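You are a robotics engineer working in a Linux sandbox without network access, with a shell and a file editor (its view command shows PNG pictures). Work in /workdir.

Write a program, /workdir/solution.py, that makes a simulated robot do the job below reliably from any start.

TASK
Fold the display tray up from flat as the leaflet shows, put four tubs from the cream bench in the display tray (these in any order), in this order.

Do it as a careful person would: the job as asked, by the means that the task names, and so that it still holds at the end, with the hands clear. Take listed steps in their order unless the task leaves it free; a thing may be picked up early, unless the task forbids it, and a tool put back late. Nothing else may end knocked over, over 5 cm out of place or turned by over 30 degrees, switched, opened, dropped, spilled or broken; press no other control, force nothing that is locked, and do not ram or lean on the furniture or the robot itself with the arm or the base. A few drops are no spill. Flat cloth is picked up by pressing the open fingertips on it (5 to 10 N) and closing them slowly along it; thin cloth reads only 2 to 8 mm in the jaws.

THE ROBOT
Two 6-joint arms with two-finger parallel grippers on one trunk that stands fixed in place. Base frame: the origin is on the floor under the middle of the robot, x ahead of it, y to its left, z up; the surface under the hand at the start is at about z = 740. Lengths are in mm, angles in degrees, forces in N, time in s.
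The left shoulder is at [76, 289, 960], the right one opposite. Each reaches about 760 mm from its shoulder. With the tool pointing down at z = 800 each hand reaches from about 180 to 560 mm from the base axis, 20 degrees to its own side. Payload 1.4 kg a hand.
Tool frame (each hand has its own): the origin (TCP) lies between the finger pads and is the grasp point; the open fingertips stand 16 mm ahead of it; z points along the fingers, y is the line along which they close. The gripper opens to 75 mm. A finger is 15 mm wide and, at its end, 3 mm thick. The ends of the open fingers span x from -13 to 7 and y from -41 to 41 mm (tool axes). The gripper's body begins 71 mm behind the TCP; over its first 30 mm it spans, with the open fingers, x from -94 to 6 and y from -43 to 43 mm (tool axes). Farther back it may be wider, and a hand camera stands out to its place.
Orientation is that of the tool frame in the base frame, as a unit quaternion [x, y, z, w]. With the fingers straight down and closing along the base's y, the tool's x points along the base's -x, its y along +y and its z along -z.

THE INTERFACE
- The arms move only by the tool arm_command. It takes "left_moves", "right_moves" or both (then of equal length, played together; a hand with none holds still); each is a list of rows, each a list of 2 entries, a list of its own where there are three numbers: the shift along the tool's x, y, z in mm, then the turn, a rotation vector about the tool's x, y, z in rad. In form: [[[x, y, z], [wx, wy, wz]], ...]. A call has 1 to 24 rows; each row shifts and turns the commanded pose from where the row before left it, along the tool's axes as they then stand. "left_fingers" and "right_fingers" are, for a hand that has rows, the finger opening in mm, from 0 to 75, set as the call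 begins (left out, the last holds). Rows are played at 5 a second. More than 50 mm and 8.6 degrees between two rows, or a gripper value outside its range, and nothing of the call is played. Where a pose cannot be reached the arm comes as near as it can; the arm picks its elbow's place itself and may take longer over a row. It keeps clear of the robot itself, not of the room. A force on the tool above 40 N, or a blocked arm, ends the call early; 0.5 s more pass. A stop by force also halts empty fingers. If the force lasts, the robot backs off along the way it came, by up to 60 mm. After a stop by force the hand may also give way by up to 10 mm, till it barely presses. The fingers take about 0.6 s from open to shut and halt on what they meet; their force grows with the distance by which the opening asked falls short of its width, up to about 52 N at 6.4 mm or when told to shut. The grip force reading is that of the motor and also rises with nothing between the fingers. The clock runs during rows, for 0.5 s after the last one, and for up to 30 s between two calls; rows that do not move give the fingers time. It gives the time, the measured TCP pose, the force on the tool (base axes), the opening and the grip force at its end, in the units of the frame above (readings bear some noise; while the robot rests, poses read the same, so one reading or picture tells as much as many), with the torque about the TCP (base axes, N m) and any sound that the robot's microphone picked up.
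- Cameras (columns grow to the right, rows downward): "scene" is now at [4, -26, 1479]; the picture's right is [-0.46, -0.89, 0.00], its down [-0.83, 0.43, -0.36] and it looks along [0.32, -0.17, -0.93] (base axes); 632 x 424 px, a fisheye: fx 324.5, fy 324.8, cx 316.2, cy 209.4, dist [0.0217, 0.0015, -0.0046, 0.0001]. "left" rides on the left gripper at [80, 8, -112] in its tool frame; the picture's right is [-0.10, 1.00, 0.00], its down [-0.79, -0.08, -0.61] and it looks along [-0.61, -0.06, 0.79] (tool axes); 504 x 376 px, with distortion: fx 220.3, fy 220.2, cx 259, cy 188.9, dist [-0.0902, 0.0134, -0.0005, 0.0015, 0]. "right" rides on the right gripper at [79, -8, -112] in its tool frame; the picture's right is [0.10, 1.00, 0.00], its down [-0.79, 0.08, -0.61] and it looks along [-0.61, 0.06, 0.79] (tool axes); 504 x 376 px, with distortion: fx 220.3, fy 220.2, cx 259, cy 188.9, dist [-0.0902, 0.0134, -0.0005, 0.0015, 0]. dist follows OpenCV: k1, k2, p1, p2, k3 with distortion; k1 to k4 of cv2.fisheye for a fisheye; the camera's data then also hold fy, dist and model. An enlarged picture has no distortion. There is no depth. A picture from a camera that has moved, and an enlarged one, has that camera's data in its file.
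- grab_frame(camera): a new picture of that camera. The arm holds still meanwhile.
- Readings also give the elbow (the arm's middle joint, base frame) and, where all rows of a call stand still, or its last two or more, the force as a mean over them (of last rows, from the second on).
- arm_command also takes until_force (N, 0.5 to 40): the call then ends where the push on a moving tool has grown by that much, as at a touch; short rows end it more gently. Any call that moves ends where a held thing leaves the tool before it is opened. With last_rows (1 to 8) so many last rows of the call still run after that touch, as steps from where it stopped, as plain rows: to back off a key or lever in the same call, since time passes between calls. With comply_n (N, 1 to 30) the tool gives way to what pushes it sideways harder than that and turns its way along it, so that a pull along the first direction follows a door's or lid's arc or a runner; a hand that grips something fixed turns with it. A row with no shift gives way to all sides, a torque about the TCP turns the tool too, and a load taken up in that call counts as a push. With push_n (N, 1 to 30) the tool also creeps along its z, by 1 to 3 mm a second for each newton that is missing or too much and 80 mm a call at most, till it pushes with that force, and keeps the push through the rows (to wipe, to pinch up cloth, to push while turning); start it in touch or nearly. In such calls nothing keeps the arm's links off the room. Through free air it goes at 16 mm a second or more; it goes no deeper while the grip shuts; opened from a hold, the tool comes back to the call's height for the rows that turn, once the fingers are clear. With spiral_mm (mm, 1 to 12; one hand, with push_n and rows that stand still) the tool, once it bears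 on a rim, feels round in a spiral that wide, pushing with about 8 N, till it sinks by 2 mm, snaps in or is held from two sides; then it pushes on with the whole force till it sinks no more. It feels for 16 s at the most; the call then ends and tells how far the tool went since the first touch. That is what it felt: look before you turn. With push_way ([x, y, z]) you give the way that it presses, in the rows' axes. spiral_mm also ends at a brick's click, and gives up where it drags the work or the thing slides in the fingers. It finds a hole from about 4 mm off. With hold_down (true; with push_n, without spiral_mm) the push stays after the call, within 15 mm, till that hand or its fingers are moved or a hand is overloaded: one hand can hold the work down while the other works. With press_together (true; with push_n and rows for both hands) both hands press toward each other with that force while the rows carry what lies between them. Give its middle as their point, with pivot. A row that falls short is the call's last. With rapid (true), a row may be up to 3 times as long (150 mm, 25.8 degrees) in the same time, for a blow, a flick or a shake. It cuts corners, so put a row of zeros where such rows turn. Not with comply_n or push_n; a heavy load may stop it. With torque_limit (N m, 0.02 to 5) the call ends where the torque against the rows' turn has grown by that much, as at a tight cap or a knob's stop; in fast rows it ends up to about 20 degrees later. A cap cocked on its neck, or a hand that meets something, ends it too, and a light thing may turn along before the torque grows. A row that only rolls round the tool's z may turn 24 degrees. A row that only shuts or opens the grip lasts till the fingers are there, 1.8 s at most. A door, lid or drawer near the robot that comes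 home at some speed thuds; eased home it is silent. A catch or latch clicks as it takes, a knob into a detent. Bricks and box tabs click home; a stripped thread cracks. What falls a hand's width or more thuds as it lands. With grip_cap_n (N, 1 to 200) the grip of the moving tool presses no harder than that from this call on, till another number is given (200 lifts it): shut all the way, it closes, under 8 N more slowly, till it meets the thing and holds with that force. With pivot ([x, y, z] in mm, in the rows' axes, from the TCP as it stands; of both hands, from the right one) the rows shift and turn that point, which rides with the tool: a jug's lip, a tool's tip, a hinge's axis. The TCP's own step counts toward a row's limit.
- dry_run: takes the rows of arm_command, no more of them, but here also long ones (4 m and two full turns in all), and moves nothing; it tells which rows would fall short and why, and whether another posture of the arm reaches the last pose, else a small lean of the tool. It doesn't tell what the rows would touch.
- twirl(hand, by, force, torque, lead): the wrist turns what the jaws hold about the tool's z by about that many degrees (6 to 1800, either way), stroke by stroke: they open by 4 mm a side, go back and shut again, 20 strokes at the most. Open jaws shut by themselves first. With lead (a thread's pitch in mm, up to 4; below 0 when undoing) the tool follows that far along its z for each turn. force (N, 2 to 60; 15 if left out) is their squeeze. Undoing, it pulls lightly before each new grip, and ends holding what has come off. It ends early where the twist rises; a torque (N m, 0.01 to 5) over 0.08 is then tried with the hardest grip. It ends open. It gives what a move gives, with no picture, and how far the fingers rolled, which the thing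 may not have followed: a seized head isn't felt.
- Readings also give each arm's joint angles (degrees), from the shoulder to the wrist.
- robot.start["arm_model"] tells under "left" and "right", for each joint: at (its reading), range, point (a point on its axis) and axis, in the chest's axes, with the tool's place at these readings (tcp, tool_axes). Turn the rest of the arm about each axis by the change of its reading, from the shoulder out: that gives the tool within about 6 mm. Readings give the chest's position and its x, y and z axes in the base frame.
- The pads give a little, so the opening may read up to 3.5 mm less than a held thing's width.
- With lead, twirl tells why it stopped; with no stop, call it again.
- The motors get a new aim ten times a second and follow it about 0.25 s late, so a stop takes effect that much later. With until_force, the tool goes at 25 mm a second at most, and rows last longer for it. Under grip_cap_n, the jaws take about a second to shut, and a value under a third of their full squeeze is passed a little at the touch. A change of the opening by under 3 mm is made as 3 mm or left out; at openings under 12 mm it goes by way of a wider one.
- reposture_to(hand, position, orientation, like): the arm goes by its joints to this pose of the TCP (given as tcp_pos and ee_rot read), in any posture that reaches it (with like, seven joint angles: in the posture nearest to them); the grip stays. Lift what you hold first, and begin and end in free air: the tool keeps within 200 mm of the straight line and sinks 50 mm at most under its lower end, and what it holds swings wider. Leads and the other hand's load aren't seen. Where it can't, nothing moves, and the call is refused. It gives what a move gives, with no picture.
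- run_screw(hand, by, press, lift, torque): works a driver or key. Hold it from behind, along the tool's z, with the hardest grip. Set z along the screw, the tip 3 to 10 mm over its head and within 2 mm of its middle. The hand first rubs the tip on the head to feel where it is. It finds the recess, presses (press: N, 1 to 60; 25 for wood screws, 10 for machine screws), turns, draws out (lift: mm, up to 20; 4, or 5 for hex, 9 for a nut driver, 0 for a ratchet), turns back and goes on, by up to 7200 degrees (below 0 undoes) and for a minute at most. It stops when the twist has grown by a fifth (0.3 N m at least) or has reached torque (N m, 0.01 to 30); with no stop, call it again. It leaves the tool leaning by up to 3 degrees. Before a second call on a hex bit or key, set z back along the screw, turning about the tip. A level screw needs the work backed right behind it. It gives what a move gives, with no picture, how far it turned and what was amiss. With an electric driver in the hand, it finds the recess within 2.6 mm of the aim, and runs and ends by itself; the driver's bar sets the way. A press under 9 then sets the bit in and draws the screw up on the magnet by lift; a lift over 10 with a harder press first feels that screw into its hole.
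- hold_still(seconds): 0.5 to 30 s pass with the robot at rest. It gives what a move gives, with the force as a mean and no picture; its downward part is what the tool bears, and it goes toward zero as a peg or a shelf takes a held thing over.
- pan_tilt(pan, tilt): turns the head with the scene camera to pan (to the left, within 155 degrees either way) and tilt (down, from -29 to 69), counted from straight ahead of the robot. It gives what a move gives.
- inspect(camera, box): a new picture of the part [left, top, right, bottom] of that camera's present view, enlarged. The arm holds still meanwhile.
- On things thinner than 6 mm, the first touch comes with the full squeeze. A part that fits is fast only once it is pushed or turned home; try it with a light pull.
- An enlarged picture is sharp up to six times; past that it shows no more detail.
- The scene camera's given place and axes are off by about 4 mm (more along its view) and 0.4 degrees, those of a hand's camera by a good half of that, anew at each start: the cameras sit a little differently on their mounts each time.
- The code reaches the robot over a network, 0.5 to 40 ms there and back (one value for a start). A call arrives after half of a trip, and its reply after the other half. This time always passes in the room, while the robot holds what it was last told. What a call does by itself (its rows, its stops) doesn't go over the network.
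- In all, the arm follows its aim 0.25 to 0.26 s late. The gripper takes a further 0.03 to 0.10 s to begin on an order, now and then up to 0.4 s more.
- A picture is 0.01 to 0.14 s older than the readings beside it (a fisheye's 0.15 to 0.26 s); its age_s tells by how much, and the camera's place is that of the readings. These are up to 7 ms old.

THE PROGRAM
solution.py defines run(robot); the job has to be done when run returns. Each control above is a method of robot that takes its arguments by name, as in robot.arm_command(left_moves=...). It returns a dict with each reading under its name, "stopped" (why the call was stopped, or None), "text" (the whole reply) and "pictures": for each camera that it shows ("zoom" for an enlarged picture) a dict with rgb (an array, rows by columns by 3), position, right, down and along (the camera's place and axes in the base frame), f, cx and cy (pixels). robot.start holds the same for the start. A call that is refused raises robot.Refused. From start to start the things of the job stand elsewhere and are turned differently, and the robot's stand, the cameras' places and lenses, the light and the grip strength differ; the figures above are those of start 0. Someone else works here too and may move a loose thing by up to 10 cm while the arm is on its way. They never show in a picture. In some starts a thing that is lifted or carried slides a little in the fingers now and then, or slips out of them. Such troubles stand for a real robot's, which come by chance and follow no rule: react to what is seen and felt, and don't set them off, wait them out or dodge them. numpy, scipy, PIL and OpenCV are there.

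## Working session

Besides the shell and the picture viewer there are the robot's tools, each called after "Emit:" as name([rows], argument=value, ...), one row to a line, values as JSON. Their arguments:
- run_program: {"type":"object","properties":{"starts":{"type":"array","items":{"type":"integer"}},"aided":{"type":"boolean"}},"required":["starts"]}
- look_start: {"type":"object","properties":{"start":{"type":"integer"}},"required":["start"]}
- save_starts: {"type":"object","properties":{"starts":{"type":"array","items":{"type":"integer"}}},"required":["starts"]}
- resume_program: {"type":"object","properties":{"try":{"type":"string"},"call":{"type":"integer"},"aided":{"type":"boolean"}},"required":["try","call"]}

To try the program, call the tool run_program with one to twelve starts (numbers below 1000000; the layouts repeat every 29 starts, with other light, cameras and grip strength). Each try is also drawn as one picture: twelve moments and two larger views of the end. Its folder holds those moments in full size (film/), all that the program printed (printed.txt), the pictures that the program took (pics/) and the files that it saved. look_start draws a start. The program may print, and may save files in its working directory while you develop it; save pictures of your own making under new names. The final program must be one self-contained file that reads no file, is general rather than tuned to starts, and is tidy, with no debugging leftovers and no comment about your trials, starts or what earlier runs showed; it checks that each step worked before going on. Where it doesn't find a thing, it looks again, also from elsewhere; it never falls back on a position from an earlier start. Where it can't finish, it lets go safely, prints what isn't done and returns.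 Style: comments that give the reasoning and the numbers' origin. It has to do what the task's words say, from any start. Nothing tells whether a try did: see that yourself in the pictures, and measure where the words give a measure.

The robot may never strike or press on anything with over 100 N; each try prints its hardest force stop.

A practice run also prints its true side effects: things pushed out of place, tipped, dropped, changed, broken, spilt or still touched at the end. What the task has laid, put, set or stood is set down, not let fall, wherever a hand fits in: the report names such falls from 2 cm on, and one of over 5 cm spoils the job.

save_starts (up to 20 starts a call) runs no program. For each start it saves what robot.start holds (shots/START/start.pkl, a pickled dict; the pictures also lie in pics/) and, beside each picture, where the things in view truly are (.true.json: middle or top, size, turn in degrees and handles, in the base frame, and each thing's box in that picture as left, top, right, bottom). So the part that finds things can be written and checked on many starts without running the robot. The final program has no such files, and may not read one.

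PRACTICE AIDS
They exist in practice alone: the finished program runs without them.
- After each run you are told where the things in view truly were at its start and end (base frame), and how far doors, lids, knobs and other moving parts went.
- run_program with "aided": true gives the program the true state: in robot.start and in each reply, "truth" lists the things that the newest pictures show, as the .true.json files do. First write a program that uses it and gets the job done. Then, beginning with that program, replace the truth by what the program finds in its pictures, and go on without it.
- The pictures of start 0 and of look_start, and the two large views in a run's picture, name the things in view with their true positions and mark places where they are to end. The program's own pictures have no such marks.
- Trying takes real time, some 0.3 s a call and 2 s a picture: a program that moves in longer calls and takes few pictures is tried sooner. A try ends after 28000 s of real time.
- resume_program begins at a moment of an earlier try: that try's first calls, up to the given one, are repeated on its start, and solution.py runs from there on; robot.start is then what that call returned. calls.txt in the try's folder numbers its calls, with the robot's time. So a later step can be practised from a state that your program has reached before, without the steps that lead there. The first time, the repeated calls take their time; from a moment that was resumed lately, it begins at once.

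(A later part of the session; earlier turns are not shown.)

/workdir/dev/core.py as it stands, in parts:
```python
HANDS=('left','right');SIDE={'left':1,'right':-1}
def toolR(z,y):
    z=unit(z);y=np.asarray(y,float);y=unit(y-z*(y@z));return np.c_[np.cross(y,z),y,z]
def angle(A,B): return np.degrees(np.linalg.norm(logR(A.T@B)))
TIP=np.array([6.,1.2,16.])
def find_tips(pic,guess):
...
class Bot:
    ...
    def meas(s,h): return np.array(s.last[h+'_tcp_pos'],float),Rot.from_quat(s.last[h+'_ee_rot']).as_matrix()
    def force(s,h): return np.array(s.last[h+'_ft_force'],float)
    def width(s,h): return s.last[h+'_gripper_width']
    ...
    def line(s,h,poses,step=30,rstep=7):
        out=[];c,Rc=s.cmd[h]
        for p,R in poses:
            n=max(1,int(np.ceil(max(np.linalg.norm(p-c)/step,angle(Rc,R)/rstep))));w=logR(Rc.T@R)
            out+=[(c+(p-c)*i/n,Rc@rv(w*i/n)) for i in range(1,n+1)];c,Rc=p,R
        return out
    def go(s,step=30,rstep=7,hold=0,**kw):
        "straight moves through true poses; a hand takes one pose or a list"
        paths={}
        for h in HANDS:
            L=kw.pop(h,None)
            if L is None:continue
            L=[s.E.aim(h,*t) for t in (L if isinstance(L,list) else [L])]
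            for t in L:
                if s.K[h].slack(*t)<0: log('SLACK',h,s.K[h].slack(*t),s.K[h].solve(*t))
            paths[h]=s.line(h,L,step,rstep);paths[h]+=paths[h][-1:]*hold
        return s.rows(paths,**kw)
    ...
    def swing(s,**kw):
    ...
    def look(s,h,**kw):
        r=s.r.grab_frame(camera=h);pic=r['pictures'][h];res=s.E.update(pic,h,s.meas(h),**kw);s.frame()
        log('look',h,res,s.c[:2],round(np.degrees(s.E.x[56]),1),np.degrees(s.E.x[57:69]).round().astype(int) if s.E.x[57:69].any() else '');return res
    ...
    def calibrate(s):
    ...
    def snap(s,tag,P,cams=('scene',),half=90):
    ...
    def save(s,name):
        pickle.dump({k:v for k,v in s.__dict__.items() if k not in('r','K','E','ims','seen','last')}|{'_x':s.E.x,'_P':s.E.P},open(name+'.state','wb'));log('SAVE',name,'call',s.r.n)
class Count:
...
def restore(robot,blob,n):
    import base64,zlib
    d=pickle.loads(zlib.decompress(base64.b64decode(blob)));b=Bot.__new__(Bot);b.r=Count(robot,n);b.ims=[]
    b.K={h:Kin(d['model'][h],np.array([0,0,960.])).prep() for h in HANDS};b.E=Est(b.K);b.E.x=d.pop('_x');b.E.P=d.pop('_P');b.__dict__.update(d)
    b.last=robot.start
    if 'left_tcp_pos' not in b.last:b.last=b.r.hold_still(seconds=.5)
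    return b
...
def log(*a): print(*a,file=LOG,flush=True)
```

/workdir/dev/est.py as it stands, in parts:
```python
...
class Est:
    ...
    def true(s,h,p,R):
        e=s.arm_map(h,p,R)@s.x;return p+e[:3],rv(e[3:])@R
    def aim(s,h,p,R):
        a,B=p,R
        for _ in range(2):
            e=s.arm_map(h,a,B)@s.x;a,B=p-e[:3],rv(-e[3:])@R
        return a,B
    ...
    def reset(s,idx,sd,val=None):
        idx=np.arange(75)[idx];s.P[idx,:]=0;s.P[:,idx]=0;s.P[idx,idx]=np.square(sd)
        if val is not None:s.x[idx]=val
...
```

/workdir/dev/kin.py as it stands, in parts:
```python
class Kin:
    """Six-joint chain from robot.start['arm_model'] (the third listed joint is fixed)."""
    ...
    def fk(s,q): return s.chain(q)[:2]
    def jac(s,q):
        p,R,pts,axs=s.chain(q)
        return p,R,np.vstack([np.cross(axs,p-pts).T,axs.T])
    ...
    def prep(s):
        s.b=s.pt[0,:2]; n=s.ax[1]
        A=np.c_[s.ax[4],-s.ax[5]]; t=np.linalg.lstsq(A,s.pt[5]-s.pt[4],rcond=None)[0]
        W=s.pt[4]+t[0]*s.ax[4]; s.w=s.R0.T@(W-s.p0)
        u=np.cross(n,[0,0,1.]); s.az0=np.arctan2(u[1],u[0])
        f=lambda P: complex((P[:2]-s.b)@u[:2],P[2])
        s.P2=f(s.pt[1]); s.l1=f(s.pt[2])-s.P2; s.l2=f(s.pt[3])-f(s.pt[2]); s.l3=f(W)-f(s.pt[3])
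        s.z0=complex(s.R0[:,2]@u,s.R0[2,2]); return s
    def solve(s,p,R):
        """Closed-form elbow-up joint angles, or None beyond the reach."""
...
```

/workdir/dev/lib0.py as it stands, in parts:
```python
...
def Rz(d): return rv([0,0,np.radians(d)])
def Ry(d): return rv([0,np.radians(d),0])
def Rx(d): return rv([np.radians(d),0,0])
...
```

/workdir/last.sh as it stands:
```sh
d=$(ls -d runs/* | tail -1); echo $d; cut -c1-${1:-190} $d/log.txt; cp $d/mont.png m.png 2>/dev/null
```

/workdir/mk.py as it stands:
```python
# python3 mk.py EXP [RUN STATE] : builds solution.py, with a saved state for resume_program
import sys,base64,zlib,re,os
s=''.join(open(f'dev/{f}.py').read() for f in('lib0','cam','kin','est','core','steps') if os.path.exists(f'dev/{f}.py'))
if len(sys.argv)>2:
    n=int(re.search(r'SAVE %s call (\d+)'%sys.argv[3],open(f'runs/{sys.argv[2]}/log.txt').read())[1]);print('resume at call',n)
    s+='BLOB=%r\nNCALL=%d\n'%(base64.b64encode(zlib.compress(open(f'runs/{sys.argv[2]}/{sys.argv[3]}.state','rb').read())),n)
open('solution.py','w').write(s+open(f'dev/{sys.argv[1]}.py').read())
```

```bash
cd /workdir && sh last.sh 250; cat > t.py <<'E'
exec(''.join(open(f'dev/{f}.py').read() for f in('lib0','cam','kin')))
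import glob
np.set_printoptions(precision=2)
for f in sorted(glob.glob('runs/*/stiff.pkl')):
  out,model=pickle.load(open(f,'rb'))
  for h in('left','right'):
    k=Kin(model[h],np.array([0,0,960.])).prep();D=[];TAU=[];tag=[]
    for t,hh,c,m,F,T,qq in out:
        if hh!=h:continue
        qc,qm=k.solve(*c),k.solve(*m);J=k.jac(qm)[2];D.append(qm-qc);TAU.append(J.T@np.r_[F/1000,T]);tag.append(t)
    D=np.array(D);TAU=np.array(TAU);free=np.array(tag)!='press'
    kk=np.array([np.polyfit(D[:,j],TAU[:,j],1) for j in range(6)])
    print(f,h,'K',kk[:,0],'bias',kk[:,1],'res',(TAU-D*kk[:,0]-kk[:,1]).std(0))
    print('  free dq deg pct',*np.degrees(np.percentile(D[free],[5,25,75,95],axis=0)).T)
    print('  free tau',*np.percentile(TAU[free],[10,90],axis=0).T)
E
python3 t.py
```

```text
runs/018_start8
runs/018_start24/stiff.pkl left K [194.84 263.03 100.13  15.96  12.82   3.86] bias [ 0.17 -0.73 -0.1   0.06  0.    0.02] res [0.62 1.55 1.28 0.67 0.15 0.07]
  free dq deg pct [-0.37 -0.15  0.02  0.2 ] [-0.32 -0.07  0.2   0.51] [-0.42 -0.17  0.15  0.48] [-0.78 -0.39  0.41  0.79] [-0.93 -0.54  0.36  0.68] [-1.12 -0.65  0.37  0.74]
  free tau [-0.35  0.31] [-0.52  0.82] [-1.29  1.38] [-0.94  1.01] [-0.15  0.14] [-0.06  0.09]
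runs/018_start24/stiff.pkl right K [202.73 215.25  84.08  20.66  13.88   4.78] bias [-0.15 -0.69 -0.09 -0.04  0.   -0.  ] res [0.52 1.32 1.26 0.77 0.16 0.1 ]
  free dq deg pct [-0.27 -0.06  0.12  0.23] [-0.27 -0.07  0.28  0.62] [-0.58 -0.26  0.08  0.34] [-0.69 -0.23  0.59  0.95] [-0.77 -0.42  0.36  0.66] [-0.85 -0.51  0.51  1.11]
  free tau [-0.31  0.25] [-0.54  0.62] [-1.49  1.43] [-1.16  0.99] [-0.17  0.18] [-0.14  0.11]
runs/018_start8/stiff.pkl left K [187.67 247.8  105.08  15.51  12.4    3.29] bias [-0.07 -0.29 -0.39  0.06 -0.02  0.02] res [0.61 1.64 1.21 0.67 0.14 0.07]
  free dq deg pct [-0.31 -0.09  0.09  0.2 ] [-0.59 -0.14  0.09  0.34] [-0.29 -0.06  0.29  0.71] [-0.97 -0.54  0.29  0.76] [-0.77 -0.5   0.34  0.75] [-1.16 -0.63  0.75  1.01]
  free tau [-0.38  0.4 ] [-0.59  0.76] [-1.09  1.36] [-0.81  0.99] [-0.23  0.14] [-0.06  0.09]
runs/018_start8/stiff.pkl right K [230.23 226.99 178.41  15.98  12.33   4.09] bias [-0.07 -0.97  0.06 -0.06 -0.01  0.01] res [0.59 1.69 0.95 0.76 0.18 0.09]
  free dq deg pct [-0.23 -0.12  0.09  0.22] [-0.37 -0.02  0.38  0.55] [-0.4  -0.27  0.09  0.54] [-0.77 -0.46  0.43  0.71] [-0.83 -0.48  0.4   0.83] [-0.88 -0.53  0.48  1.  ]
  free tau [-0.36  0.31] [-0.36  0.53] [-1.29  1.43] [-1.08  0.96] [-0.16  0.13] [-0.09  0.12]
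```

```bash
cd /workdir && cat > t.py <<'E'
exec(''.join(open(f'dev/{f}.py').read() for f in('lib0','cam','kin')))
import glob
np.set_printoptions(precision=2)
rows=[]
for f in sorted(glob.glob('runs/*/stiff.pkl')):
  out,model=pickle.load(open(f,'rb'))
  for h in('left','right'):
    k=Kin(model[h],np.array([0,0,960.])).prep();D=[];TAU=[];tag=[]
    for t,hh,c,m,F,T,qq in out:
        if hh!=h:continue
        qc,qm=k.solve(*c),k.solve(*m);J=k.jac(qm)[2];D.append(np.degrees(qm-qc));TAU.append(J.T@np.r_[F/1000,T]);tag.append(t)
        if t=='press' and h=='right' and '24' in f[-20:]:print(c[0],m[0]-c[0],F,T,D[-1],TAU[-1])
    D=np.array(D);TAU=np.array(TAU);r=[]
    for j in range(6):
        im=np.full((250,250,3),255,'u1');sx=110/[2,2,2,6,6,6][j];sy=110/[5,8,6,3,1.5,.5][j]
        cv2.line(im,(125,0),(125,250),(200,200,200));cv2.line(im,(0,125),(250,125),(200,200,200))
        for d,t,g in zip(D[:,j],TAU[:,j],tag):cv2.circle(im,(int(125+d*sx),int(125-t*sy)),2,(0,0,255) if g=='press' else (0,0,0),-1)
        r.append(im)
    rows.append(np.hstack(r))
cv2.imwrite('m.png',np.vstack(rows))
E
python3 t.py
```

```text
[400. -90. 765.] [ 0.9 -1.8  0.4] [-0.8  0.7  1.8] [-0.09  0.04  0.02] [-0.04  0.18 -0.66  0.9   0.54 -0.38] [ 0.43 -0.51 -0.08  0.2  -0.2   0.05]
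[400. -90. 755.] [-0.5 -1.3  1.4] [-0.7 -0.2  5.8] [-0.05  0.04  0.03] [-0.07 -0.04 -0.37  0.91  0.13 -0.28] [ 0.11 -1.96 -0.73  0.29 -0.38  0.06]
[400. -90. 748.] [-1.4 -0.6  7. ] [ 1.1 -3.9 14. ] [-0.03  0.02  0.06] [-0.22 -0.74 -0.37  1.7  -0.66 -0.4 ] [-1.49 -5.09 -2.37  0.3  -0.36  0.  ]
[410. -90. 748.] [-10.   -0.9   7.1] [-5.  -4.2 13.5] [ 0.04 -0.07  0.02] [-0.21 -0.76  0.2   2.81 -1.55  0.2 ] [-0.36 -3.84 -0.11  1.59 -0.72 -0.01]
[420. -90. 748.] [-18.6  -0.8   8. ] [-7.4 -4.7 12.8] [ 0.01 -0.11 -0.04] [ 0.04 -0.69  0.25  4.63 -1.95  0.68] [-0.1  -3.13  0.9   2.19 -0.69 -0.01]
[390. -90. 748.] [7.2 0.1 6.7] [ 4.4 -6.3 17.3] [0.03 0.   0.08] [-0.54 -0.71 -0.52 -0.03 -0.56 -0.64] [-2.97 -6.79 -3.93 -0.34 -0.09 -0.06]
[380. -90. 748.] [15.8 -0.2  6.5] [ 6.  -6.2 14.8] [-0.02 -0.06  0.07] [-0.74 -0.65 -0.94 -1.24  0.2  -1.11] [-3.27 -6.19 -4.15 -0.84  0.3  -0.12]
[ 400. -100.  748.] [0.5 6.5 6.7] [-2.7 -2.2  9.3] [ 0.01 -0.04 -0.05] [-0.07 -0.5  -0.16  0.06 -2.09  1.34] [-0.24 -2.82 -0.45  0.8  -0.55  0.09]
[ 400. -110.  748.] [ 1.1 13.3  7.1] [1.7 4.5 4.5] [ 0.05  0.04 -0.1 ] [ 0.22 -0.08 -0.51 -0.5  -3.53  2.18] [ 1.09 -2.27 -2.   -0.63 -0.91  0.37]
[400. -80. 748.] [ -2.5 -10.5   6.8] [ -0.4 -11.9  21.4] [ 0.03 -0.07  0.11] [-0.84 -1.13 -0.03  2.81  0.68 -1.72] [-3.82 -7.03 -2.07  1.36  0.2  -0.32]
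[400. -70. 748.] [ -3.  -19.2   6.9] [  0.7 -16.5  26.3] [-0.01 -0.05  0.11] [-1.18 -1.46  0.07  4.04  2.38 -2.66] [-5.6  -8.65 -2.57  1.75  0.76 -0.48]
[400. -90. 800.] [ 1.3  0.4 -3.4] [ 3.4  1.8 -1.4] [-0.06 -0.06 -0.06] [ 0.12  0.25  0.33 -1.    0.5   0.62] [-0.16 -0.13 -1.14 -0.92  0.16  0.09]
```

View /workdir/m.png

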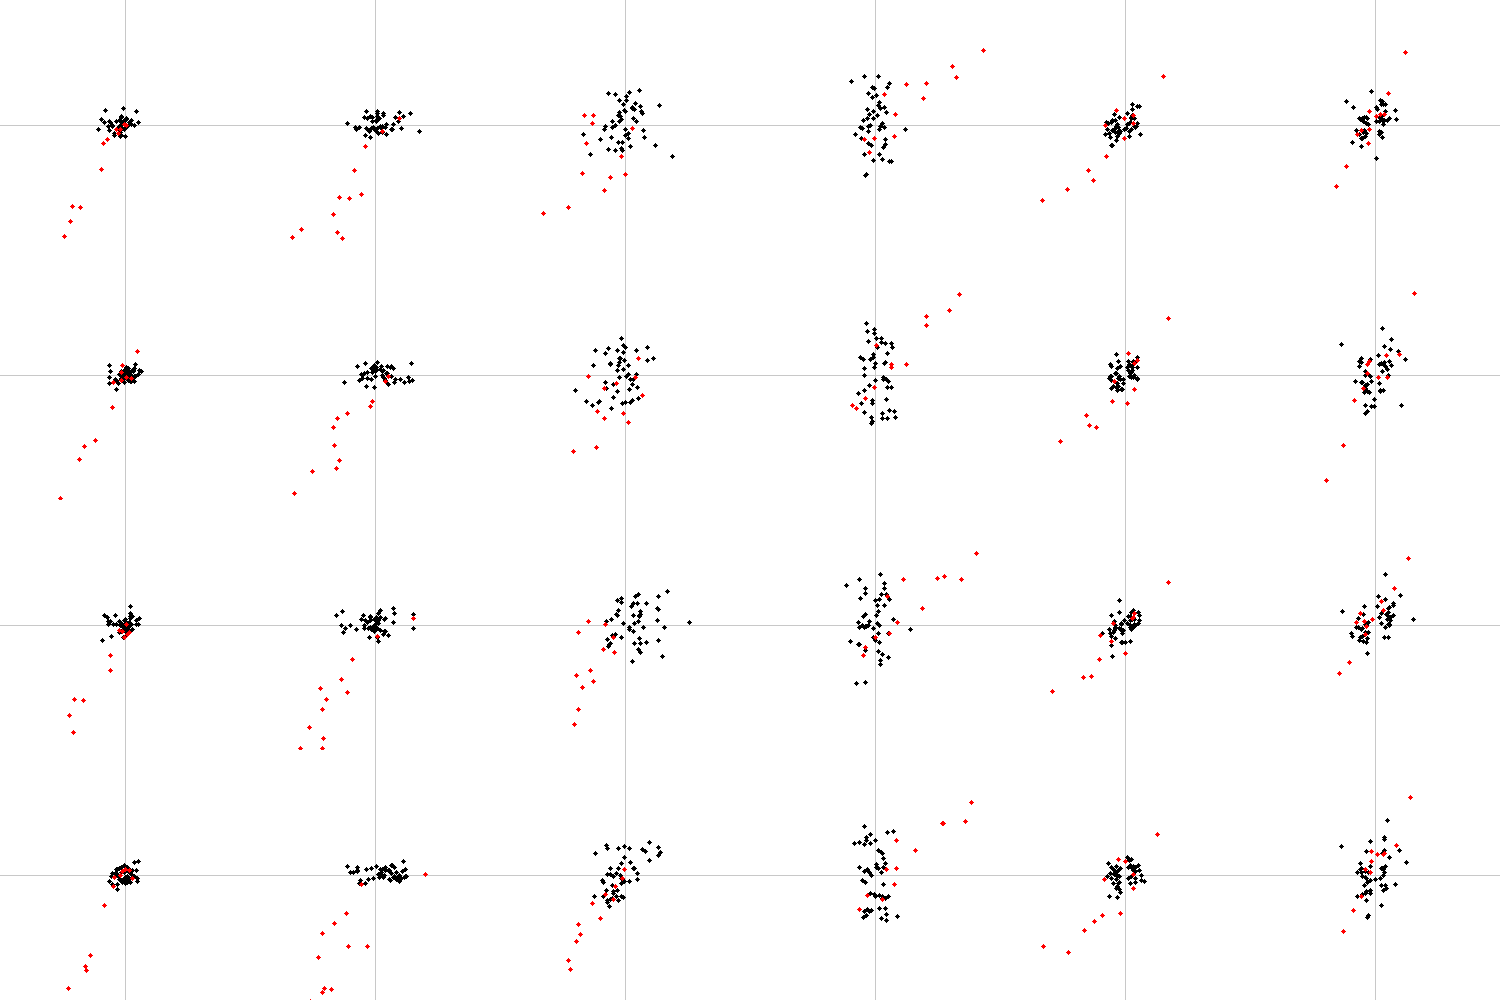

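```bash
cd /workdir
python3 - <<'E'
s=open('dev/core.py').read()
s=s.replace("""            L=[s.E.aim(h,*t) for t in (L if isinstance(L,list) else [L])]
""","""            L=[s.order(h,*t) for t in (L if isinstance(L,list) else [L])]
""")
s=s.replace("""    def go(s,""","""    def order(s,h,p,R,F=None,at=(0,0,16)):
        "the command that brings the hand to the true pose p, R while it pushes with F at the tool point at"
        p,R=s.E.aim(h,p,R);k=s.K[h];q=k.solve(p,R)
        if F is None or q is None:return p,R
        J=k.jac(q)[2];F=np.array(F,float)
        return k.fk(q+J.T@np.r_[F,np.cross(R@at,F)]/1000/STIFF)
    def go(s,""")
s=s.replace("TIP=np.array","STIFF=np.array([250,300,220,22,15,10.])\nTIP=np.array")
open('dev/core.py','w').write(s)
E
cat > dev/steps.py <<'E'
class Side:
    "the tray seen from one of its four sides: U points outward through that side, V along it away from the robot, Z up"
    def __init__(s,b,h):
        s.b=b;s.h=h;s.o=HANDS[h=='left'];s.g=SIDE[h]
        s.k=max(([1,0,0],[-1,0,0],[0,1,0],[0,-1,0]),key=lambda a:(b.Q@a)[1]*s.g)
    @property
    def M(s):
        u=s.b.Q@s.k;return np.c_[u,np.cross(u,[0,0,1])*s.g,[0,0,1]]
    def P(s,*v): return s.b.c+s.M@v
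    def R(s,lean,back=0,yaw=0):
        "fingers closing along U, camera toward the robot; the hand leans outward by lean and toward the robot by back"
        A=Rz(yaw)@Ry(lean)@Rx(back);return toolR(s.M@-A[:,2],s.M@A[:,0]*s.g)
    def pose(s,P,R,off=0,F=None,x=0):
        "off: the tool point lies this far outward of the middle between the fingertips"
        at=np.array([x,off*s.g,16.]);return (s.P(*P)-R@at,R)+(() if F is None else (s.M@F,at))
    def where(s,h,off=0,x=0):
        p,R=s.b.E.true(h,*s.b.meas(h));return s.M.T@(p+R@[x,off*s.g,16]-s.b.c)
    def show(s,h,tag,off=0):
        b=s.b;p,R=b.meas(h);z=s.M.T@b.E.true(h,p,R)[1][:,2]
        log(tag,h[0],'tip',s.where(h,off),'lean',np.degrees(np.arcsin([-z[0],z[1]])),'err',s.M.T@(p-b.cmd[h][0]),'F',s.M.T@b.force(h),'w',b.width(h),b.last[h+'_grip_force'],b.last.get('sound') or '')
E
cat > dev/e10.py <<'E'
def run(robot):
    if 'BLOB' in globals():b=restore(robot,BLOB,NCALL)
    else:b=Bot(Count(robot));b.calibrate();b.save('cal')
    S=Side(b,'right');h,o=S.h,S.o;w=30
    RH=S.R(-38);RW=S.R(10)
    b.swing(**{o:S.pose([-10,0,80],RH),h:S.pose([136,0,80],RW,w/2),o+'_fingers':0,h+'_fingers':w})
    b.go(**{o:S.pose([-10,0,12],RH),h:S.pose([136,0,15],RW,w/2)})
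    b.go(**{o:[S.pose([-10,0,5],RH,0,[0,0,-f]) for f in(3,22)]},step=6);S.show(o,'press')
    b.E.reset(slice(54,57),[3,3,.02]);b.look(h);b.save('held')
    V=S.P(100,0,20);C=(h,);W=lambda U,z,F=None:S.pose([U,0,z],RW,w/2,F)
    b.go(**{h:W(133,2,[0,0,-4])},step=5);S.show(h,'down',w/2);z0=S.where(h,w/2)[2]
    b.go(**{h:W(129.5,z0,[-7,0,-2])},step=5);S.show(h,'push',w/2);b.snap('push',V,C,60)
    for a in (5,10,20,30):
        t=np.radians(a)
        b.go(**{h:W(81.5+48*np.cos(t),z0+48*np.sin(t),[-7,0,3])},step=4);S.show(h,f'a{a}',w/2);b.snap(f'a{a}',V,C,60)
    def at(a,f):
        a=np.radians(a);F=[-f*np.sin(a),0,f*np.cos(a)]
        if a<=np.pi/2: return W(83+48*np.cos(a),z0+max(48*np.sin(a)-12,2),F)
        return W(83+36*np.cos(a),z0+36*np.sin(a),F)
    last=45
    for a in (60,90,110,130):
        b.go(**{h:[at(u,3) for u in np.linspace(last,a,5)]},step=8);S.show(h,f'a{a}',w/2);b.snap(f'a{a}',V,C,60)
        last=a-55
        b.go(**{h:[at(u,0) for u in np.linspace(a,last,5)]},step=8);S.show(h,'back',w/2);b.snap(f'back',V,C,60)
    S.show(o,'holder')
E
python3 mk.py e10
```

```text
(no output)
```

Emit:
run_program(starts=[3], aided=true)

```text
start 3: the program ran to its end; ended at 70 s after 63 calls; force stops 0; side effects: tub tray is still touched; picture: runs/019_start3/film.png
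truly, at the start (base frame, mm): display tray middle [435.0, -38.0, 741.0], turned 167.0 degrees; tub middle [502.0, 242.0, 780.0], turned -120.0 degrees; display tray inside top [434.0, -42.0, 743.0], turned 167.0 degrees; tub middle [570.0, -294.0, 780.0], turned -97.0 degrees; tub middle [582.0, 367.0, 780.0], turned -109.0 degrees; tub middle [374.0, -246.0, 780.0], turned -115.0 degrees; display tray back wall middle [411.0, -141.0, 741.0], turned to 0.0 degrees (shut 90.0, open 0.0); display tray right back ear middle [293.0, -112.0, 741.0], turned to -0.0 degrees (shut 90.0, open 0.0); display tray right outer wall middle [325.0, -12.0, 741.0], turned to 0.0 degrees (shut 90.0, open 0.0); display tray right wall top middle [299.0, -6.0, 741.0], turned to 0.0 degrees (shut 90.0, open 0.0); display tray left back ear middle [529.0, -168.0, 741.0], turned to 0.0 degrees (shut 90.0, open 0.0); display tray right inner wall middle [273.0, 0.0, 741.0], turned to 0.0 degrees (shut 90.0, open 0.0); display tray left outer wall middle [544.0, -64.0, 741.0], turned to 0.0 degrees (shut 90.0, open 0.0); display tray left wall top middle [571.0, -70.0, 741.0], turned to 0.0 degrees (shut 90.0, open 0.0); display tray front wall middle [459.0, 65.0, 741.0], turned to 0.0 degrees (shut 90.0, open 0.0); display tray left inner wall middle [597.0, -77.0, 741.0], turned to 0.0 degrees (shut 90.0, open 0.0)
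truly, at the end (base frame, mm): display tray middle [435.0, -40.0, 741.0], turned 167.0 degrees; tub middle [502.0, 242.0, 780.0], turned -120.0 degrees; display tray inside top [434.0, -44.0, 743.0], turned 167.0 degrees; tub middle [570.0, -294.0, 780.0], turned -97.0 degrees; tub middle [582.0, 367.0, 780.0], turned -109.0 degrees; tub middle [374.0, -246.0, 780.0], turned -115.0 degrees; display tray back wall middle [410.0, -142.0, 742.0], turned to 0.0 degrees (shut 90.0, open 0.0); display tray front wall middle [459.0, 63.0, 742.0], turned to 0.0 degrees (shut 90.0, open 0.0); display tray right outer wall middle [325.0, -14.0, 741.0], turned to 0.0 degrees (shut 90.0, open 0.0); display tray left outer wall middle [544.0, -66.0, 741.0], turned to 0.0 degrees (shut 90.0, open 0.0); display tray right back ear middle [293.0, -113.0, 742.0], turned to 0.0 degrees (shut 90.0, open 0.0); display tray left back ear middle [529.0, -169.0, 742.0], turned to 0.0 degrees (shut 90.0, open 0.0); display tray right wall top middle [299.0, -7.0, 742.0], turned to -0.0 degrees (shut 90.0, open 0.0); display tray right front ear middle [341.0, 90.0, 742.0], turned to 0.0 degrees (shut 90.0, open 0.0); display tray left wall top middle [571.0, -72.0, 742.0], turned to -0.0 degrees (shut 90.0, open 0.0); display tray left front ear middle [577.0, 34.0, 742.0], turned to 0.0 degrees (shut 90.0, open 0.0)
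truly, parts that move: display tray back wall turns from 90 (shut) to 0 (open) degrees: 0 at the start, 0 to 6.3 on the way, 0 at the end; display tray right back ear turns from 90 (shut) to 0 (open) degrees: -0 at the start, -0 to -0 on the way, 0 at the end; display tray right outer wall turns from 90 (shut) to 0 (open) degrees: 0 at the start, 0 to 0 on the way, 0 at the end; display tray right wall top turns from 90 (shut) to 0 (open) degrees: 0 at the start, 0 to 0 on the way, -0 at the end; display tray left back ear turns from 90 (shut) to 0 (open) degrees: 0 at the start, 0 to 0 on the way, 0 at the end; display tray right inner wall turns from 90 (shut) to 0 (open) degrees: 0 at the start, 0 to 0 on the way, 0 at the end; display tray left outer wall turns from 90 (shut) to 0 (open) degrees: 0 at the start, 0 to 0 on the way, 0 at the end; display tray left wall top turns from 90 (shut) to 0 (open) degrees: 0 at the start, 0 to 0 on the way, -0 at the end
```

```bash
cd /workdir && sh last.sh
```

```text
runs/019_start3
flat 82268 (186, 239) [431.  -34.8 740. ] -13.22083590555792
tips left [-0.2  3.1 -3.9  3.5] [ 0. -0.  0. -0.] [ 0.5 -1.1  2.1]
look left (150, 189) [435.3 -37.7] -13.4 
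look left (140, 191) [436.7 -39.3] -13.6 
look left (156, 202) [438.2 -40.5] -13.7 
look left (121, 140) [438.4 -39.4] -13.7 
tips right [ 2.1 -6.9 -6.4 -7.2] [-0.   0.1  0.2  0.3] [0.5 1.1 4.6]
look right (120, 191) [437.4 -39.5] -13.8 
look right (155, 198) [437.8 -38.8] -13.7 
look right (154, 204) [436.6 -40.6] -13.8 
look right (117, 135) [436.7 -40.8] -13.8 
SAVE cal call 32
press l tip [-13.5  -3.2   2.4] lean [-37.6  -0.6] err [24.1  1.2 37.3] F [-4.4 -2.1 26.4] w 0.0 36.7 
look right (71, 120) [437. -42.] -13.8 
SAVE held call 36
down r tip [136.8  -1.7   1.5] lean [ 9.2 -0.2] err [ 1.5 -1.5  2. ] F [ 2.6 -2.   4. ] w 30.1 0.0 
push r tip [125.7   0.2   3.1] lean [11.1 -0.1] err [15.4 -2.6 -2.5] F [ 7.5 -3.5 -0.9] w 30.8 2.5 
SNAP push ([435.0, -39.0, 741.0], 167.0, 0) {}
a5 r tip [125.1   0.9   6.2] lean [11.  0.] err [17.5 -2.3 -7.4] F [ 6.1  1.3 -4.4] w 30.8 3.2 
SNAP a5 ([435.0, -39.0, 741.0], 167.0, 0) {'back wall': 3.1}
a10 r tip [125.    0.8   9.2] lean [11.  0.] err [18.  -2.3 -8.6] F [ 4.7  0.9 -5.5] w 30.8 2.8 
SNAP a10 ([435.0, -39.0, 741.0], 167.0, 0) {'back wall': 6.3}
a20 r tip [107.4   2.1  21.4] lean [14.7  0. ] err [ 3.7 -0.7 -3.6] F [ 0.2  0.5 -3.6] w 30.1 0.2 
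SNAP a20 ([435.0, -39.0, 741.0], 167.0, 0) {}
a30 r tip [102.8   4.7  28.6] lean [15.   0.5] err [ 2.7  1.7 -4. ] F [ 0.7  1.1 -2.3] w 30.1 0.1 
SNAP a30 ([435.0, -39.0, 741.0], 167.0, 0) {}
a60 r tip [96.   2.7 34.2] lean [12.7  0.4] err [-1.8  1.4  0.6] F [ 2.7 -4.3  0.7] w 30.1 0.0 
SNAP a60 ([435.0, -39.0, 741.0], 167.0, 0) {}
back r tip [128.5  -1.4   5.9] lean [10.3 -0.5] err [-2.2 -1.1  2.4] F [-0.3 -0.8  2.6] w 30.1 0.0 
SNAP back ([435.0, -39.0, 741.0], 167.0, 0) {}
a90 r tip [73.8  4.  40.7] lean [12.4  0.5] err [0.3 2.6 1.3] F [ 3.2 -3.8 -0.2] w 30.1 0.0 
SNAP a90 ([435.0, -39.0, 741.0], 167.0, 0) {}
back r tip [121.1  -1.5  17.4] lean [ 9.8 -0.2] err [-1.3 -1.4  0.3] F [-1.3 -0.1  0.8] w 30.1 0.2 
SNAP back ([435.0, -40.0, 741.0], 167.0, 0) {}
a110 r tip [61.3  2.1 37.8] lean [12.5  0.5] err [-0.9  0.8  1.6] F [ 2.8 -4.5  1.2] w 30.1 0.0 
SNAP a110 ([435.0, -40.0, 741.0], 167.0, 0) {}
back r tip [109.9  -4.4  26.9] lean [ 9.7 -0.9] err [-0.6 -4.  -2. ] F [-1.9  3.6 -1.8] w 30.1 0.1 
SNAP back ([435.0, -40.0, 741.0], 167.0, 0) {}
a130 r tip [53.1  1.5 30. ] lean [12.   0.2] err [-0.4  0.6  1.1] F [ 3.3 -3.3  0.9] w 30.1 0.1 
SNAP a130 ([435.0, -40.0, 741.0], 167.0, 0) {}
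back r tip [95.3 -3.9 34. ] lean [ 9.6 -0.7] err [-0.2 -3.7 -2. ] F [-4.5  5.  -1. ] w 30.1 0.2 
SNAP back ([435.0, -40.0, 741.0], 167.0, 0) {}
holder l tip [-14.6  -4.2   2.4] lean [-37.9  -0.7] err [24.5  1.  37.2] F [-3.4 -0.5 25.6] w 0.0 36.3 
```

View /workdir/m.png

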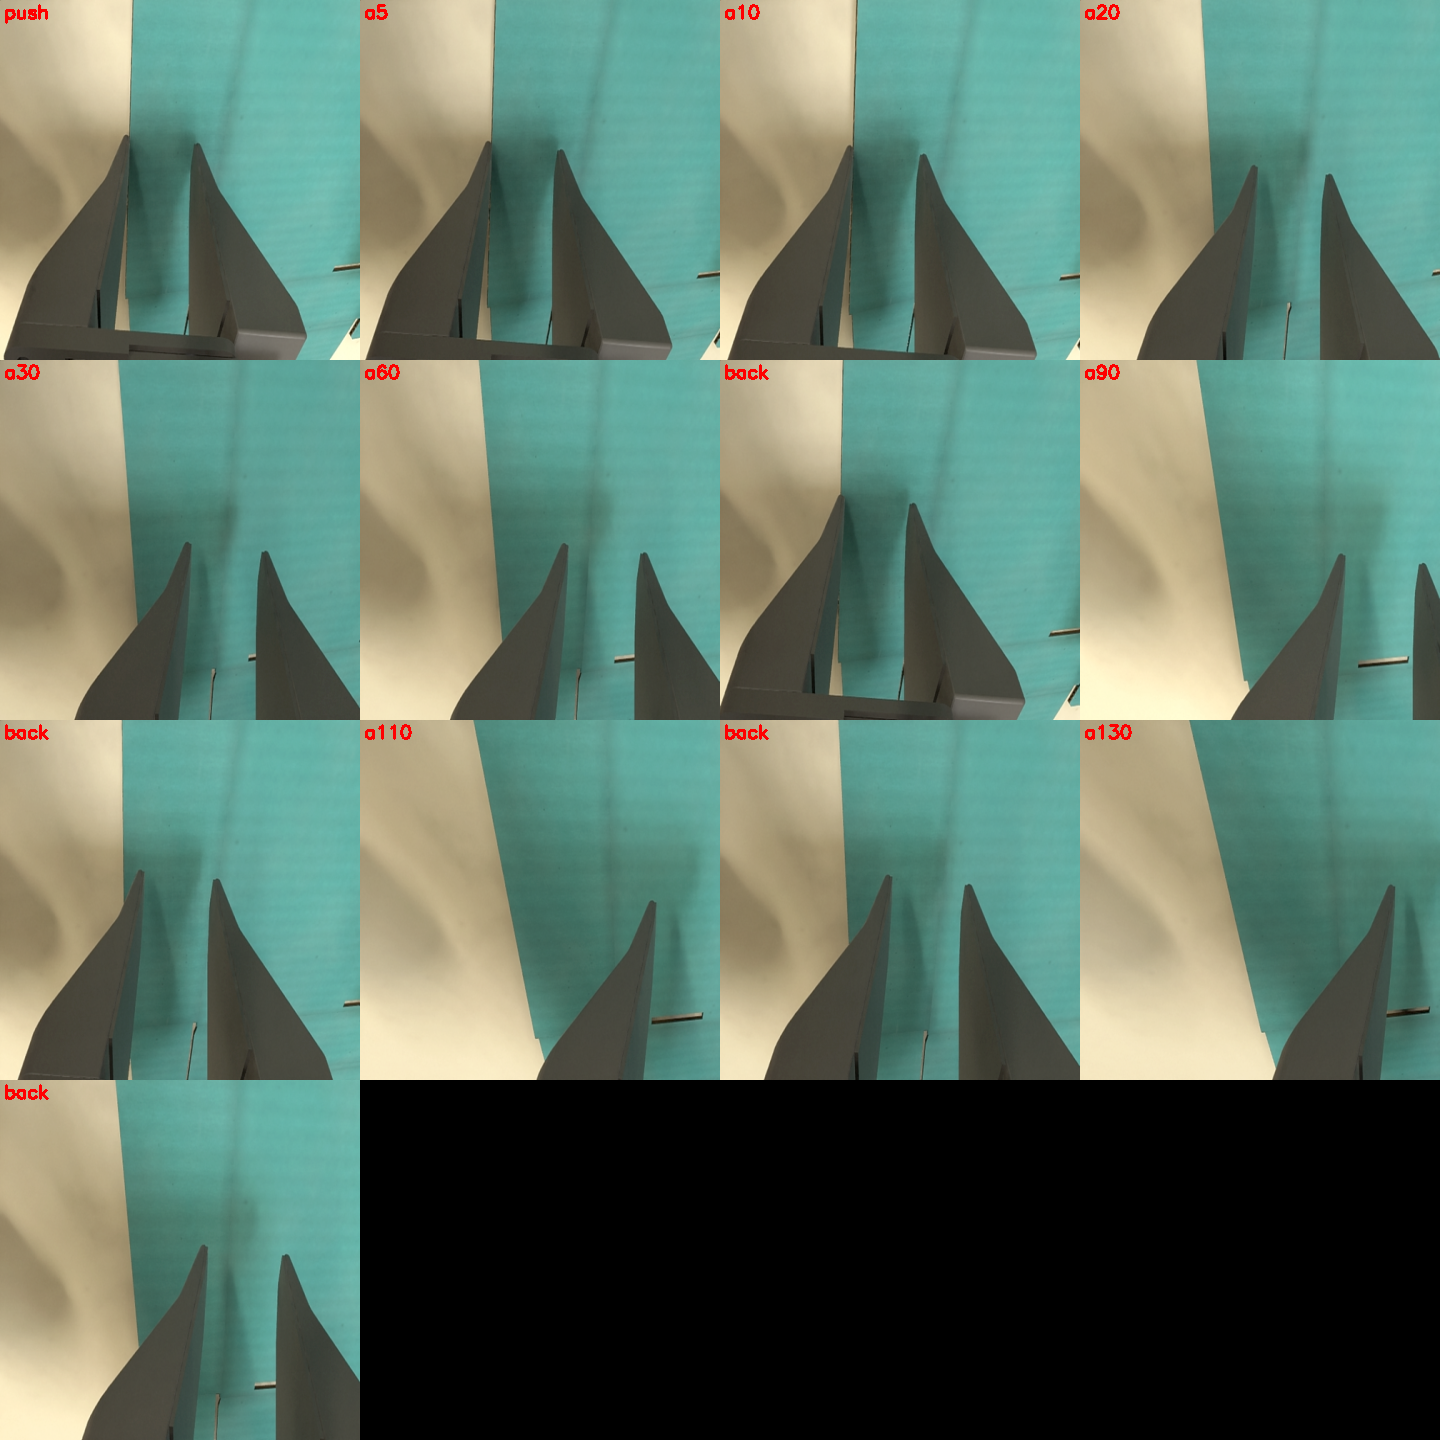

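```bash
cd /workdir && cat > dev/e10.py <<'E'
def run(robot):
    if 'BLOB' in globals():b=restore(robot,BLOB,NCALL)
    else:b=Bot(Count(robot));b.calibrate();b.save('cal')
    S=Side(b,'right');h,o=S.h,S.o;w=60
    RH=S.R(-38);RW=S.R(5)
    H=lambda f:S.pose([-10,0,5],RH,0,[f,0,-22])
    V=S.P(100,0,20);C=(h,);W=lambda U,z,F=None:S.pose([U,0,z],RW,w/2,F)
    b.go(**{h:W(134,12),h+'_fingers':w})
    b.go(**{h:W(132,2,[0,0,-5])},step=5);S.show(h,'down',w/2);z0=S.where(h,w/2)[2]
    b.go(**{h:W(128,z0,[-13,0,-6]),o:H(6)},step=5);S.show(h,'push',w/2);b.snap('push',V,C,60);U0=S.where(h,w/2)[0]
    def up(a):
        t=np.radians(a);fn=13;ft=min(a/4,3)
        return W(U0-48+48*np.cos(t),z0+48*np.sin(t),[-fn*np.cos(t)-ft*np.sin(t),0,-fn*np.sin(t)+ft*np.cos(t)])
    for a in (0,5,10,15,20,30,40,50):
        b.go(**{h:up(a)},step=4);S.show(h,f'a{a}',w/2);b.snap(f'a{a}',V,C,60)
    b.go(**{h:W(135,45),o:H(0)},step=5);S.show(h,'off',w/2);b.snap('off',V,C,60)
    b.go(**{h:W(135,8),h+'_fingers':30});b.save('half');w=30;RW=S.R(20)
    def at(a,f):
        a=np.radians(a);F=[-f*np.sin(a),0,f*np.cos(a)]
        if a<=np.pi/2: return W(79+48*np.cos(a),z0+max(48*np.sin(a)-12,2),F)
        return W(83+36*np.cos(a),z0+36*np.sin(a),F)
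    last=15
    for a in (90,110,130):
        b.go(**{h:[at(u,3) for u in np.linspace(last,a,7)]},step=8);S.show(h,f'a{a}',w/2);b.snap(f'a{a}',V,C,60)
        last=a-55
        b.go(**{h:[at(u,0) for u in np.linspace(a,last,5)]},step=8);S.show(h,'back',w/2);b.snap(f'back',V,C,60)
    S.show(o,'holder')
E
python3 mk.py e10 019_start3 held
```

```text
resume at call 36
```

Emit:
resume_program(try="019_start3", call=36, aided=true)

```text
start 3: the program ran to its end; ended at 76 s after 35 calls; force stops 0; side effects: tub tray is still touched; picture: runs/020_start3/film.png
truly, at the start (base frame, mm): display tray middle [435.0, -38.0, 741.0], turned 167.0 degrees; tub middle [502.0, 242.0, 780.0], turned -120.0 degrees; display tray inside top [434.0, -42.0, 743.0], turned 167.0 degrees; tub middle [570.0, -294.0, 780.0], turned -97.0 degrees; tub middle [582.0, 367.0, 780.0], turned -109.0 degrees; tub middle [374.0, -246.0, 780.0], turned -115.0 degrees; display tray back wall middle [411.0, -141.0, 741.0], turned to 0.0 degrees (shut 90.0, open 0.0); display tray right back ear middle [293.0, -112.0, 741.0], turned to -0.0 degrees (shut 90.0, open 0.0); display tray right outer wall middle [325.0, -12.0, 741.0], turned to 0.0 degrees (shut 90.0, open 0.0); display tray right wall top middle [299.0, -6.0, 741.0], turned to 0.0 degrees (shut 90.0, open 0.0); display tray left back ear middle [529.0, -168.0, 741.0], turned to 0.0 degrees (shut 90.0, open 0.0); display tray right inner wall middle [273.0, 0.0, 741.0], turned to 0.0 degrees (shut 90.0, open 0.0); display tray left outer wall middle [544.0, -64.0, 741.0], turned to 0.0 degrees (shut 90.0, open 0.0); display tray left wall top middle [571.0, -70.0, 741.0], turned to 0.0 degrees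 (shut 90.0, open 0.0); display tray front wall middle [459.0, 65.0, 741.0], turned to 0.0 degrees (shut 90.0, open 0.0); display tray left inner wall middle [597.0, -77.0, 741.0], turned to 0.0 degrees (shut 90.0, open 0.0)
truly, at the end (base frame, mm): display tray middle [435.0, -40.0, 741.0], turned 167.0 degrees; tub middle [502.0, 242.0, 780.0], turned -120.0 degrees; display tray inside top [434.0, -44.0, 743.0], turned 167.0 degrees; tub middle [570.0, -294.0, 780.0], turned -97.0 degrees; tub middle [582.0, 367.0, 780.0], turned -109.0 degrees; tub middle [374.0, -246.0, 780.0], turned -115.0 degrees; display tray back wall middle [410.0, -142.0, 746.0], turned to 10.6 degrees (shut 90.0, open 0.0); display tray front wall middle [459.0, 63.0, 742.0], turned to 0.0 degrees (shut 90.0, open 0.0); display tray right outer wall middle [325.0, -14.0, 741.0], turned to 0.0 degrees (shut 90.0, open 0.0); display tray left outer wall middle [544.0, -66.0, 741.0], turned to 0.0 degrees (shut 90.0, open 0.0); display tray right back ear middle [293.0, -113.0, 746.0], turned to 0.0 degrees (shut 90.0, open 0.0); display tray left back ear middle [529.0, -169.0, 746.0], turned to 0.0 degrees (shut 90.0, open 0.0); display tray right wall top middle [299.0, -7.0, 742.0], turned to -0.0 degrees (shut 90.0, open 0.0); display tray right front ear middle [341.0, 90.0, 742.0], turned to 0.0 degrees (shut 90.0, open 0.0); display tray left wall top middle [571.0, -72.0, 742.0], turned to -0.0 degrees (shut 90.0, open 0.0); display tray left front ear middle [577.0, 34.0, 742.0], turned to 0.0 degrees (shut 90.0, open 0.0)
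truly, parts that move: display tray back wall turns from 90 (shut) to 0 (open) degrees: 0 at the start, 0 to 37.9 on the way, 10.6 at the end; display tray right back ear turns from 90 (shut) to 0 (open) degrees: -0 at the start, -0 to -0 on the way, 0 at the end; display tray right outer wall turns from 90 (shut) to 0 (open) degrees: 0 at the start, 0 to 0 on the way, 0 at the end; display tray right wall top turns from 90 (shut) to 0 (open) degrees: 0 at the start, 0 to 0 on the way, -0 at the end; display tray left back ear turns from 90 (shut) to 0 (open) degrees: 0 at the start, 0 to 0 on the way, 0 at the end; display tray right inner wall turns from 90 (shut) to 0 (open) degrees: 0 at the start, 0 to 0 on the way, 0 at the end; display tray left outer wall turns from 90 (shut) to 0 (open) degrees: 0 at the start, 0 to 0 on the way, 0 at the end; display tray left wall top turns from 90 (shut) to 0 (open) degrees: 0 at the start, 0 to 0 on the way, -0 at the end
```

```bash
cd /workdir && sh last.sh
```

```text
runs/020_start3
down r tip [133.7  -2.3   1.8] lean [ 5.  -0.4] err [ 0.8 -2.5  3. ] F [ 3.  -2.6  5.3] w 60.3 0.3 
push r tip [123.1  -1.7   2.4] lean [ 6.  -0.7] err [33.5 -7.1 -5.5] F [13.8 -4.   3.7] w 61.2 4.9 
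SNAP push ([435.0, -39.0, 741.0], 167.0, 0) {}
a0 r tip [122.3  -1.6   5.7] lean [ 5.1 -0.5] err [38.6 -7.  -6.8] F [15.7 -4.4 -0.3] w 61.4 5.9 
SNAP a0 ([435.0, -39.0, 741.0], 167.0, 0) {'back wall': 2.9}
a5 r tip [121.9  -1.7   7.3] lean [ 4.9 -0.5] err [38.5 -7.  -9.5] F [14.5 -2.1 -2.9] w 61.4 6.0 
SNAP a5 ([435.0, -39.0, 741.0], 167.0, 0) {'back wall': 4.5}
a10 r tip [121.6  -1.6   9.6] lean [ 4.8 -0.5] err [ 39.3  -6.9 -11.7] F [ 9.6  5.4 -4.9] w 61.4 5.9 
SNAP a10 ([435.0, -39.0, 741.0], 167.0, 0) {'back wall': 6.8}
a15 r tip [121.1  -1.4  12.3] lean [ 4.8 -0.4] err [ 39.7  -6.7 -12.7] F [11.6  1.9 -4.6] w 61.4 5.7 
SNAP a15 ([435.0, -39.0, 741.0], 167.0, 0) {'back wall': 9.5}
a20 r tip [120.8  -1.4  15.1] lean [ 4.8 -0.4] err [ 40.2  -6.7 -13. ] F [13.4  2.9 -4.2] w 61.4 6.2 
SNAP a20 ([435.0, -39.0, 741.0], 167.0, 0) {'back wall': 12.9}
a30 r tip [119.2  -1.4  21.1] lean [ 4.5 -0.7] err [ 40.2  -6.5 -12.6] F [11.9  1.7 -5.8] w 61.4 6.1 
SNAP a30 ([435.0, -39.0, 741.0], 167.0, 0) {'back wall': 20.9}
a40 r tip [116.3  -1.6  27.4] lean [ 3.7 -0.2] err [ 39.   -6.5 -11.1] F [12.   1.4 -2.9] w 61.4 5.3 
SNAP a40 ([435.0, -39.0, 741.0], 167.0, 0) {'back wall': 29.3}
a50 r tip [112.9  -1.8  33.2] lean [ 3.4 -0.3] err [37.3 -6.2 -8.6] F [11.3  0.6 -0.4] w 61.4 5.0 
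SNAP a50 ([435.0, -39.0, 741.0], 167.0, 0) {'back wall': 37.9}
off r tip [132.5  -1.2  42.7] lean [ 5.6 -0.1] err [-2.3 -1.  -1.9] F [-2.4  3.9 -1.7] w 60.3 0.1 
SNAP off ([435.0, -39.0, 741.0], 167.0, 0) {'back wall': 13.7}
SAVE half call 59
a90 r tip [69.6  2.8 42.5] lean [22.3  0.2] err [-0.8  1.6  1.7] F [ 2.4 -3.8  1.6] w 30.1 0.2 
SNAP a90 ([435.0, -40.0, 741.0], 167.0, 0) {'back wall': 10.6}
back r tip [117.9  -2.5  19.4] lean [19.8 -0.5] err [-0.4 -2.3  2. ] F [-0.9 -0.2  2.4] w 30.1 0.2 
SNAP back ([435.0, -40.0, 741.0], 167.0, 0) {'back wall': 10.6}
a110 r tip [62.7 -0.3 37.7] lean [22.2 -0.1] err [-0.8 -1.3  0.3] F [ 2.1 -3.3  0.7] w 30.1 0.0 
SNAP a110 ([435.0, -40.0, 741.0], 167.0, 0) {'back wall': 10.6}
back r tip [107.6  -3.2  26.5] lean [19.5 -0.7] err [ 1.  -2.8 -2.7] F [-2.5  3.9 -2.2] w 30.1 0.1 
SNAP back ([435.0, -40.0, 741.0], 167.0, 0) {'back wall': 10.6}
a130 r tip [54.6 -1.3 30.7] lean [21.7 -0.4] err [-0.4 -1.9  1.1] F [ 2.3 -3.6  1.1] w 30.1 0.1 
SNAP a130 ([435.0, -40.0, 741.0], 167.0, 0) {'back wall': 10.6}
back r tip [91.4 -1.6 34.5] lean [19.8 -0.4] err [-0.1 -1.4 -1.7] F [-2.1  3.6 -2.2] w 30.1 0.1 
SNAP back ([435.0, -40.0, 741.0], 167.0, 0) {'back wall': 10.6}
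holder l tip [-14.4  -4.3   2.2] lean [-37.9  -0.8] err [23.2  0.2 37.4] F [-5.   0.2 24.9] w 0.0 36.4 
```

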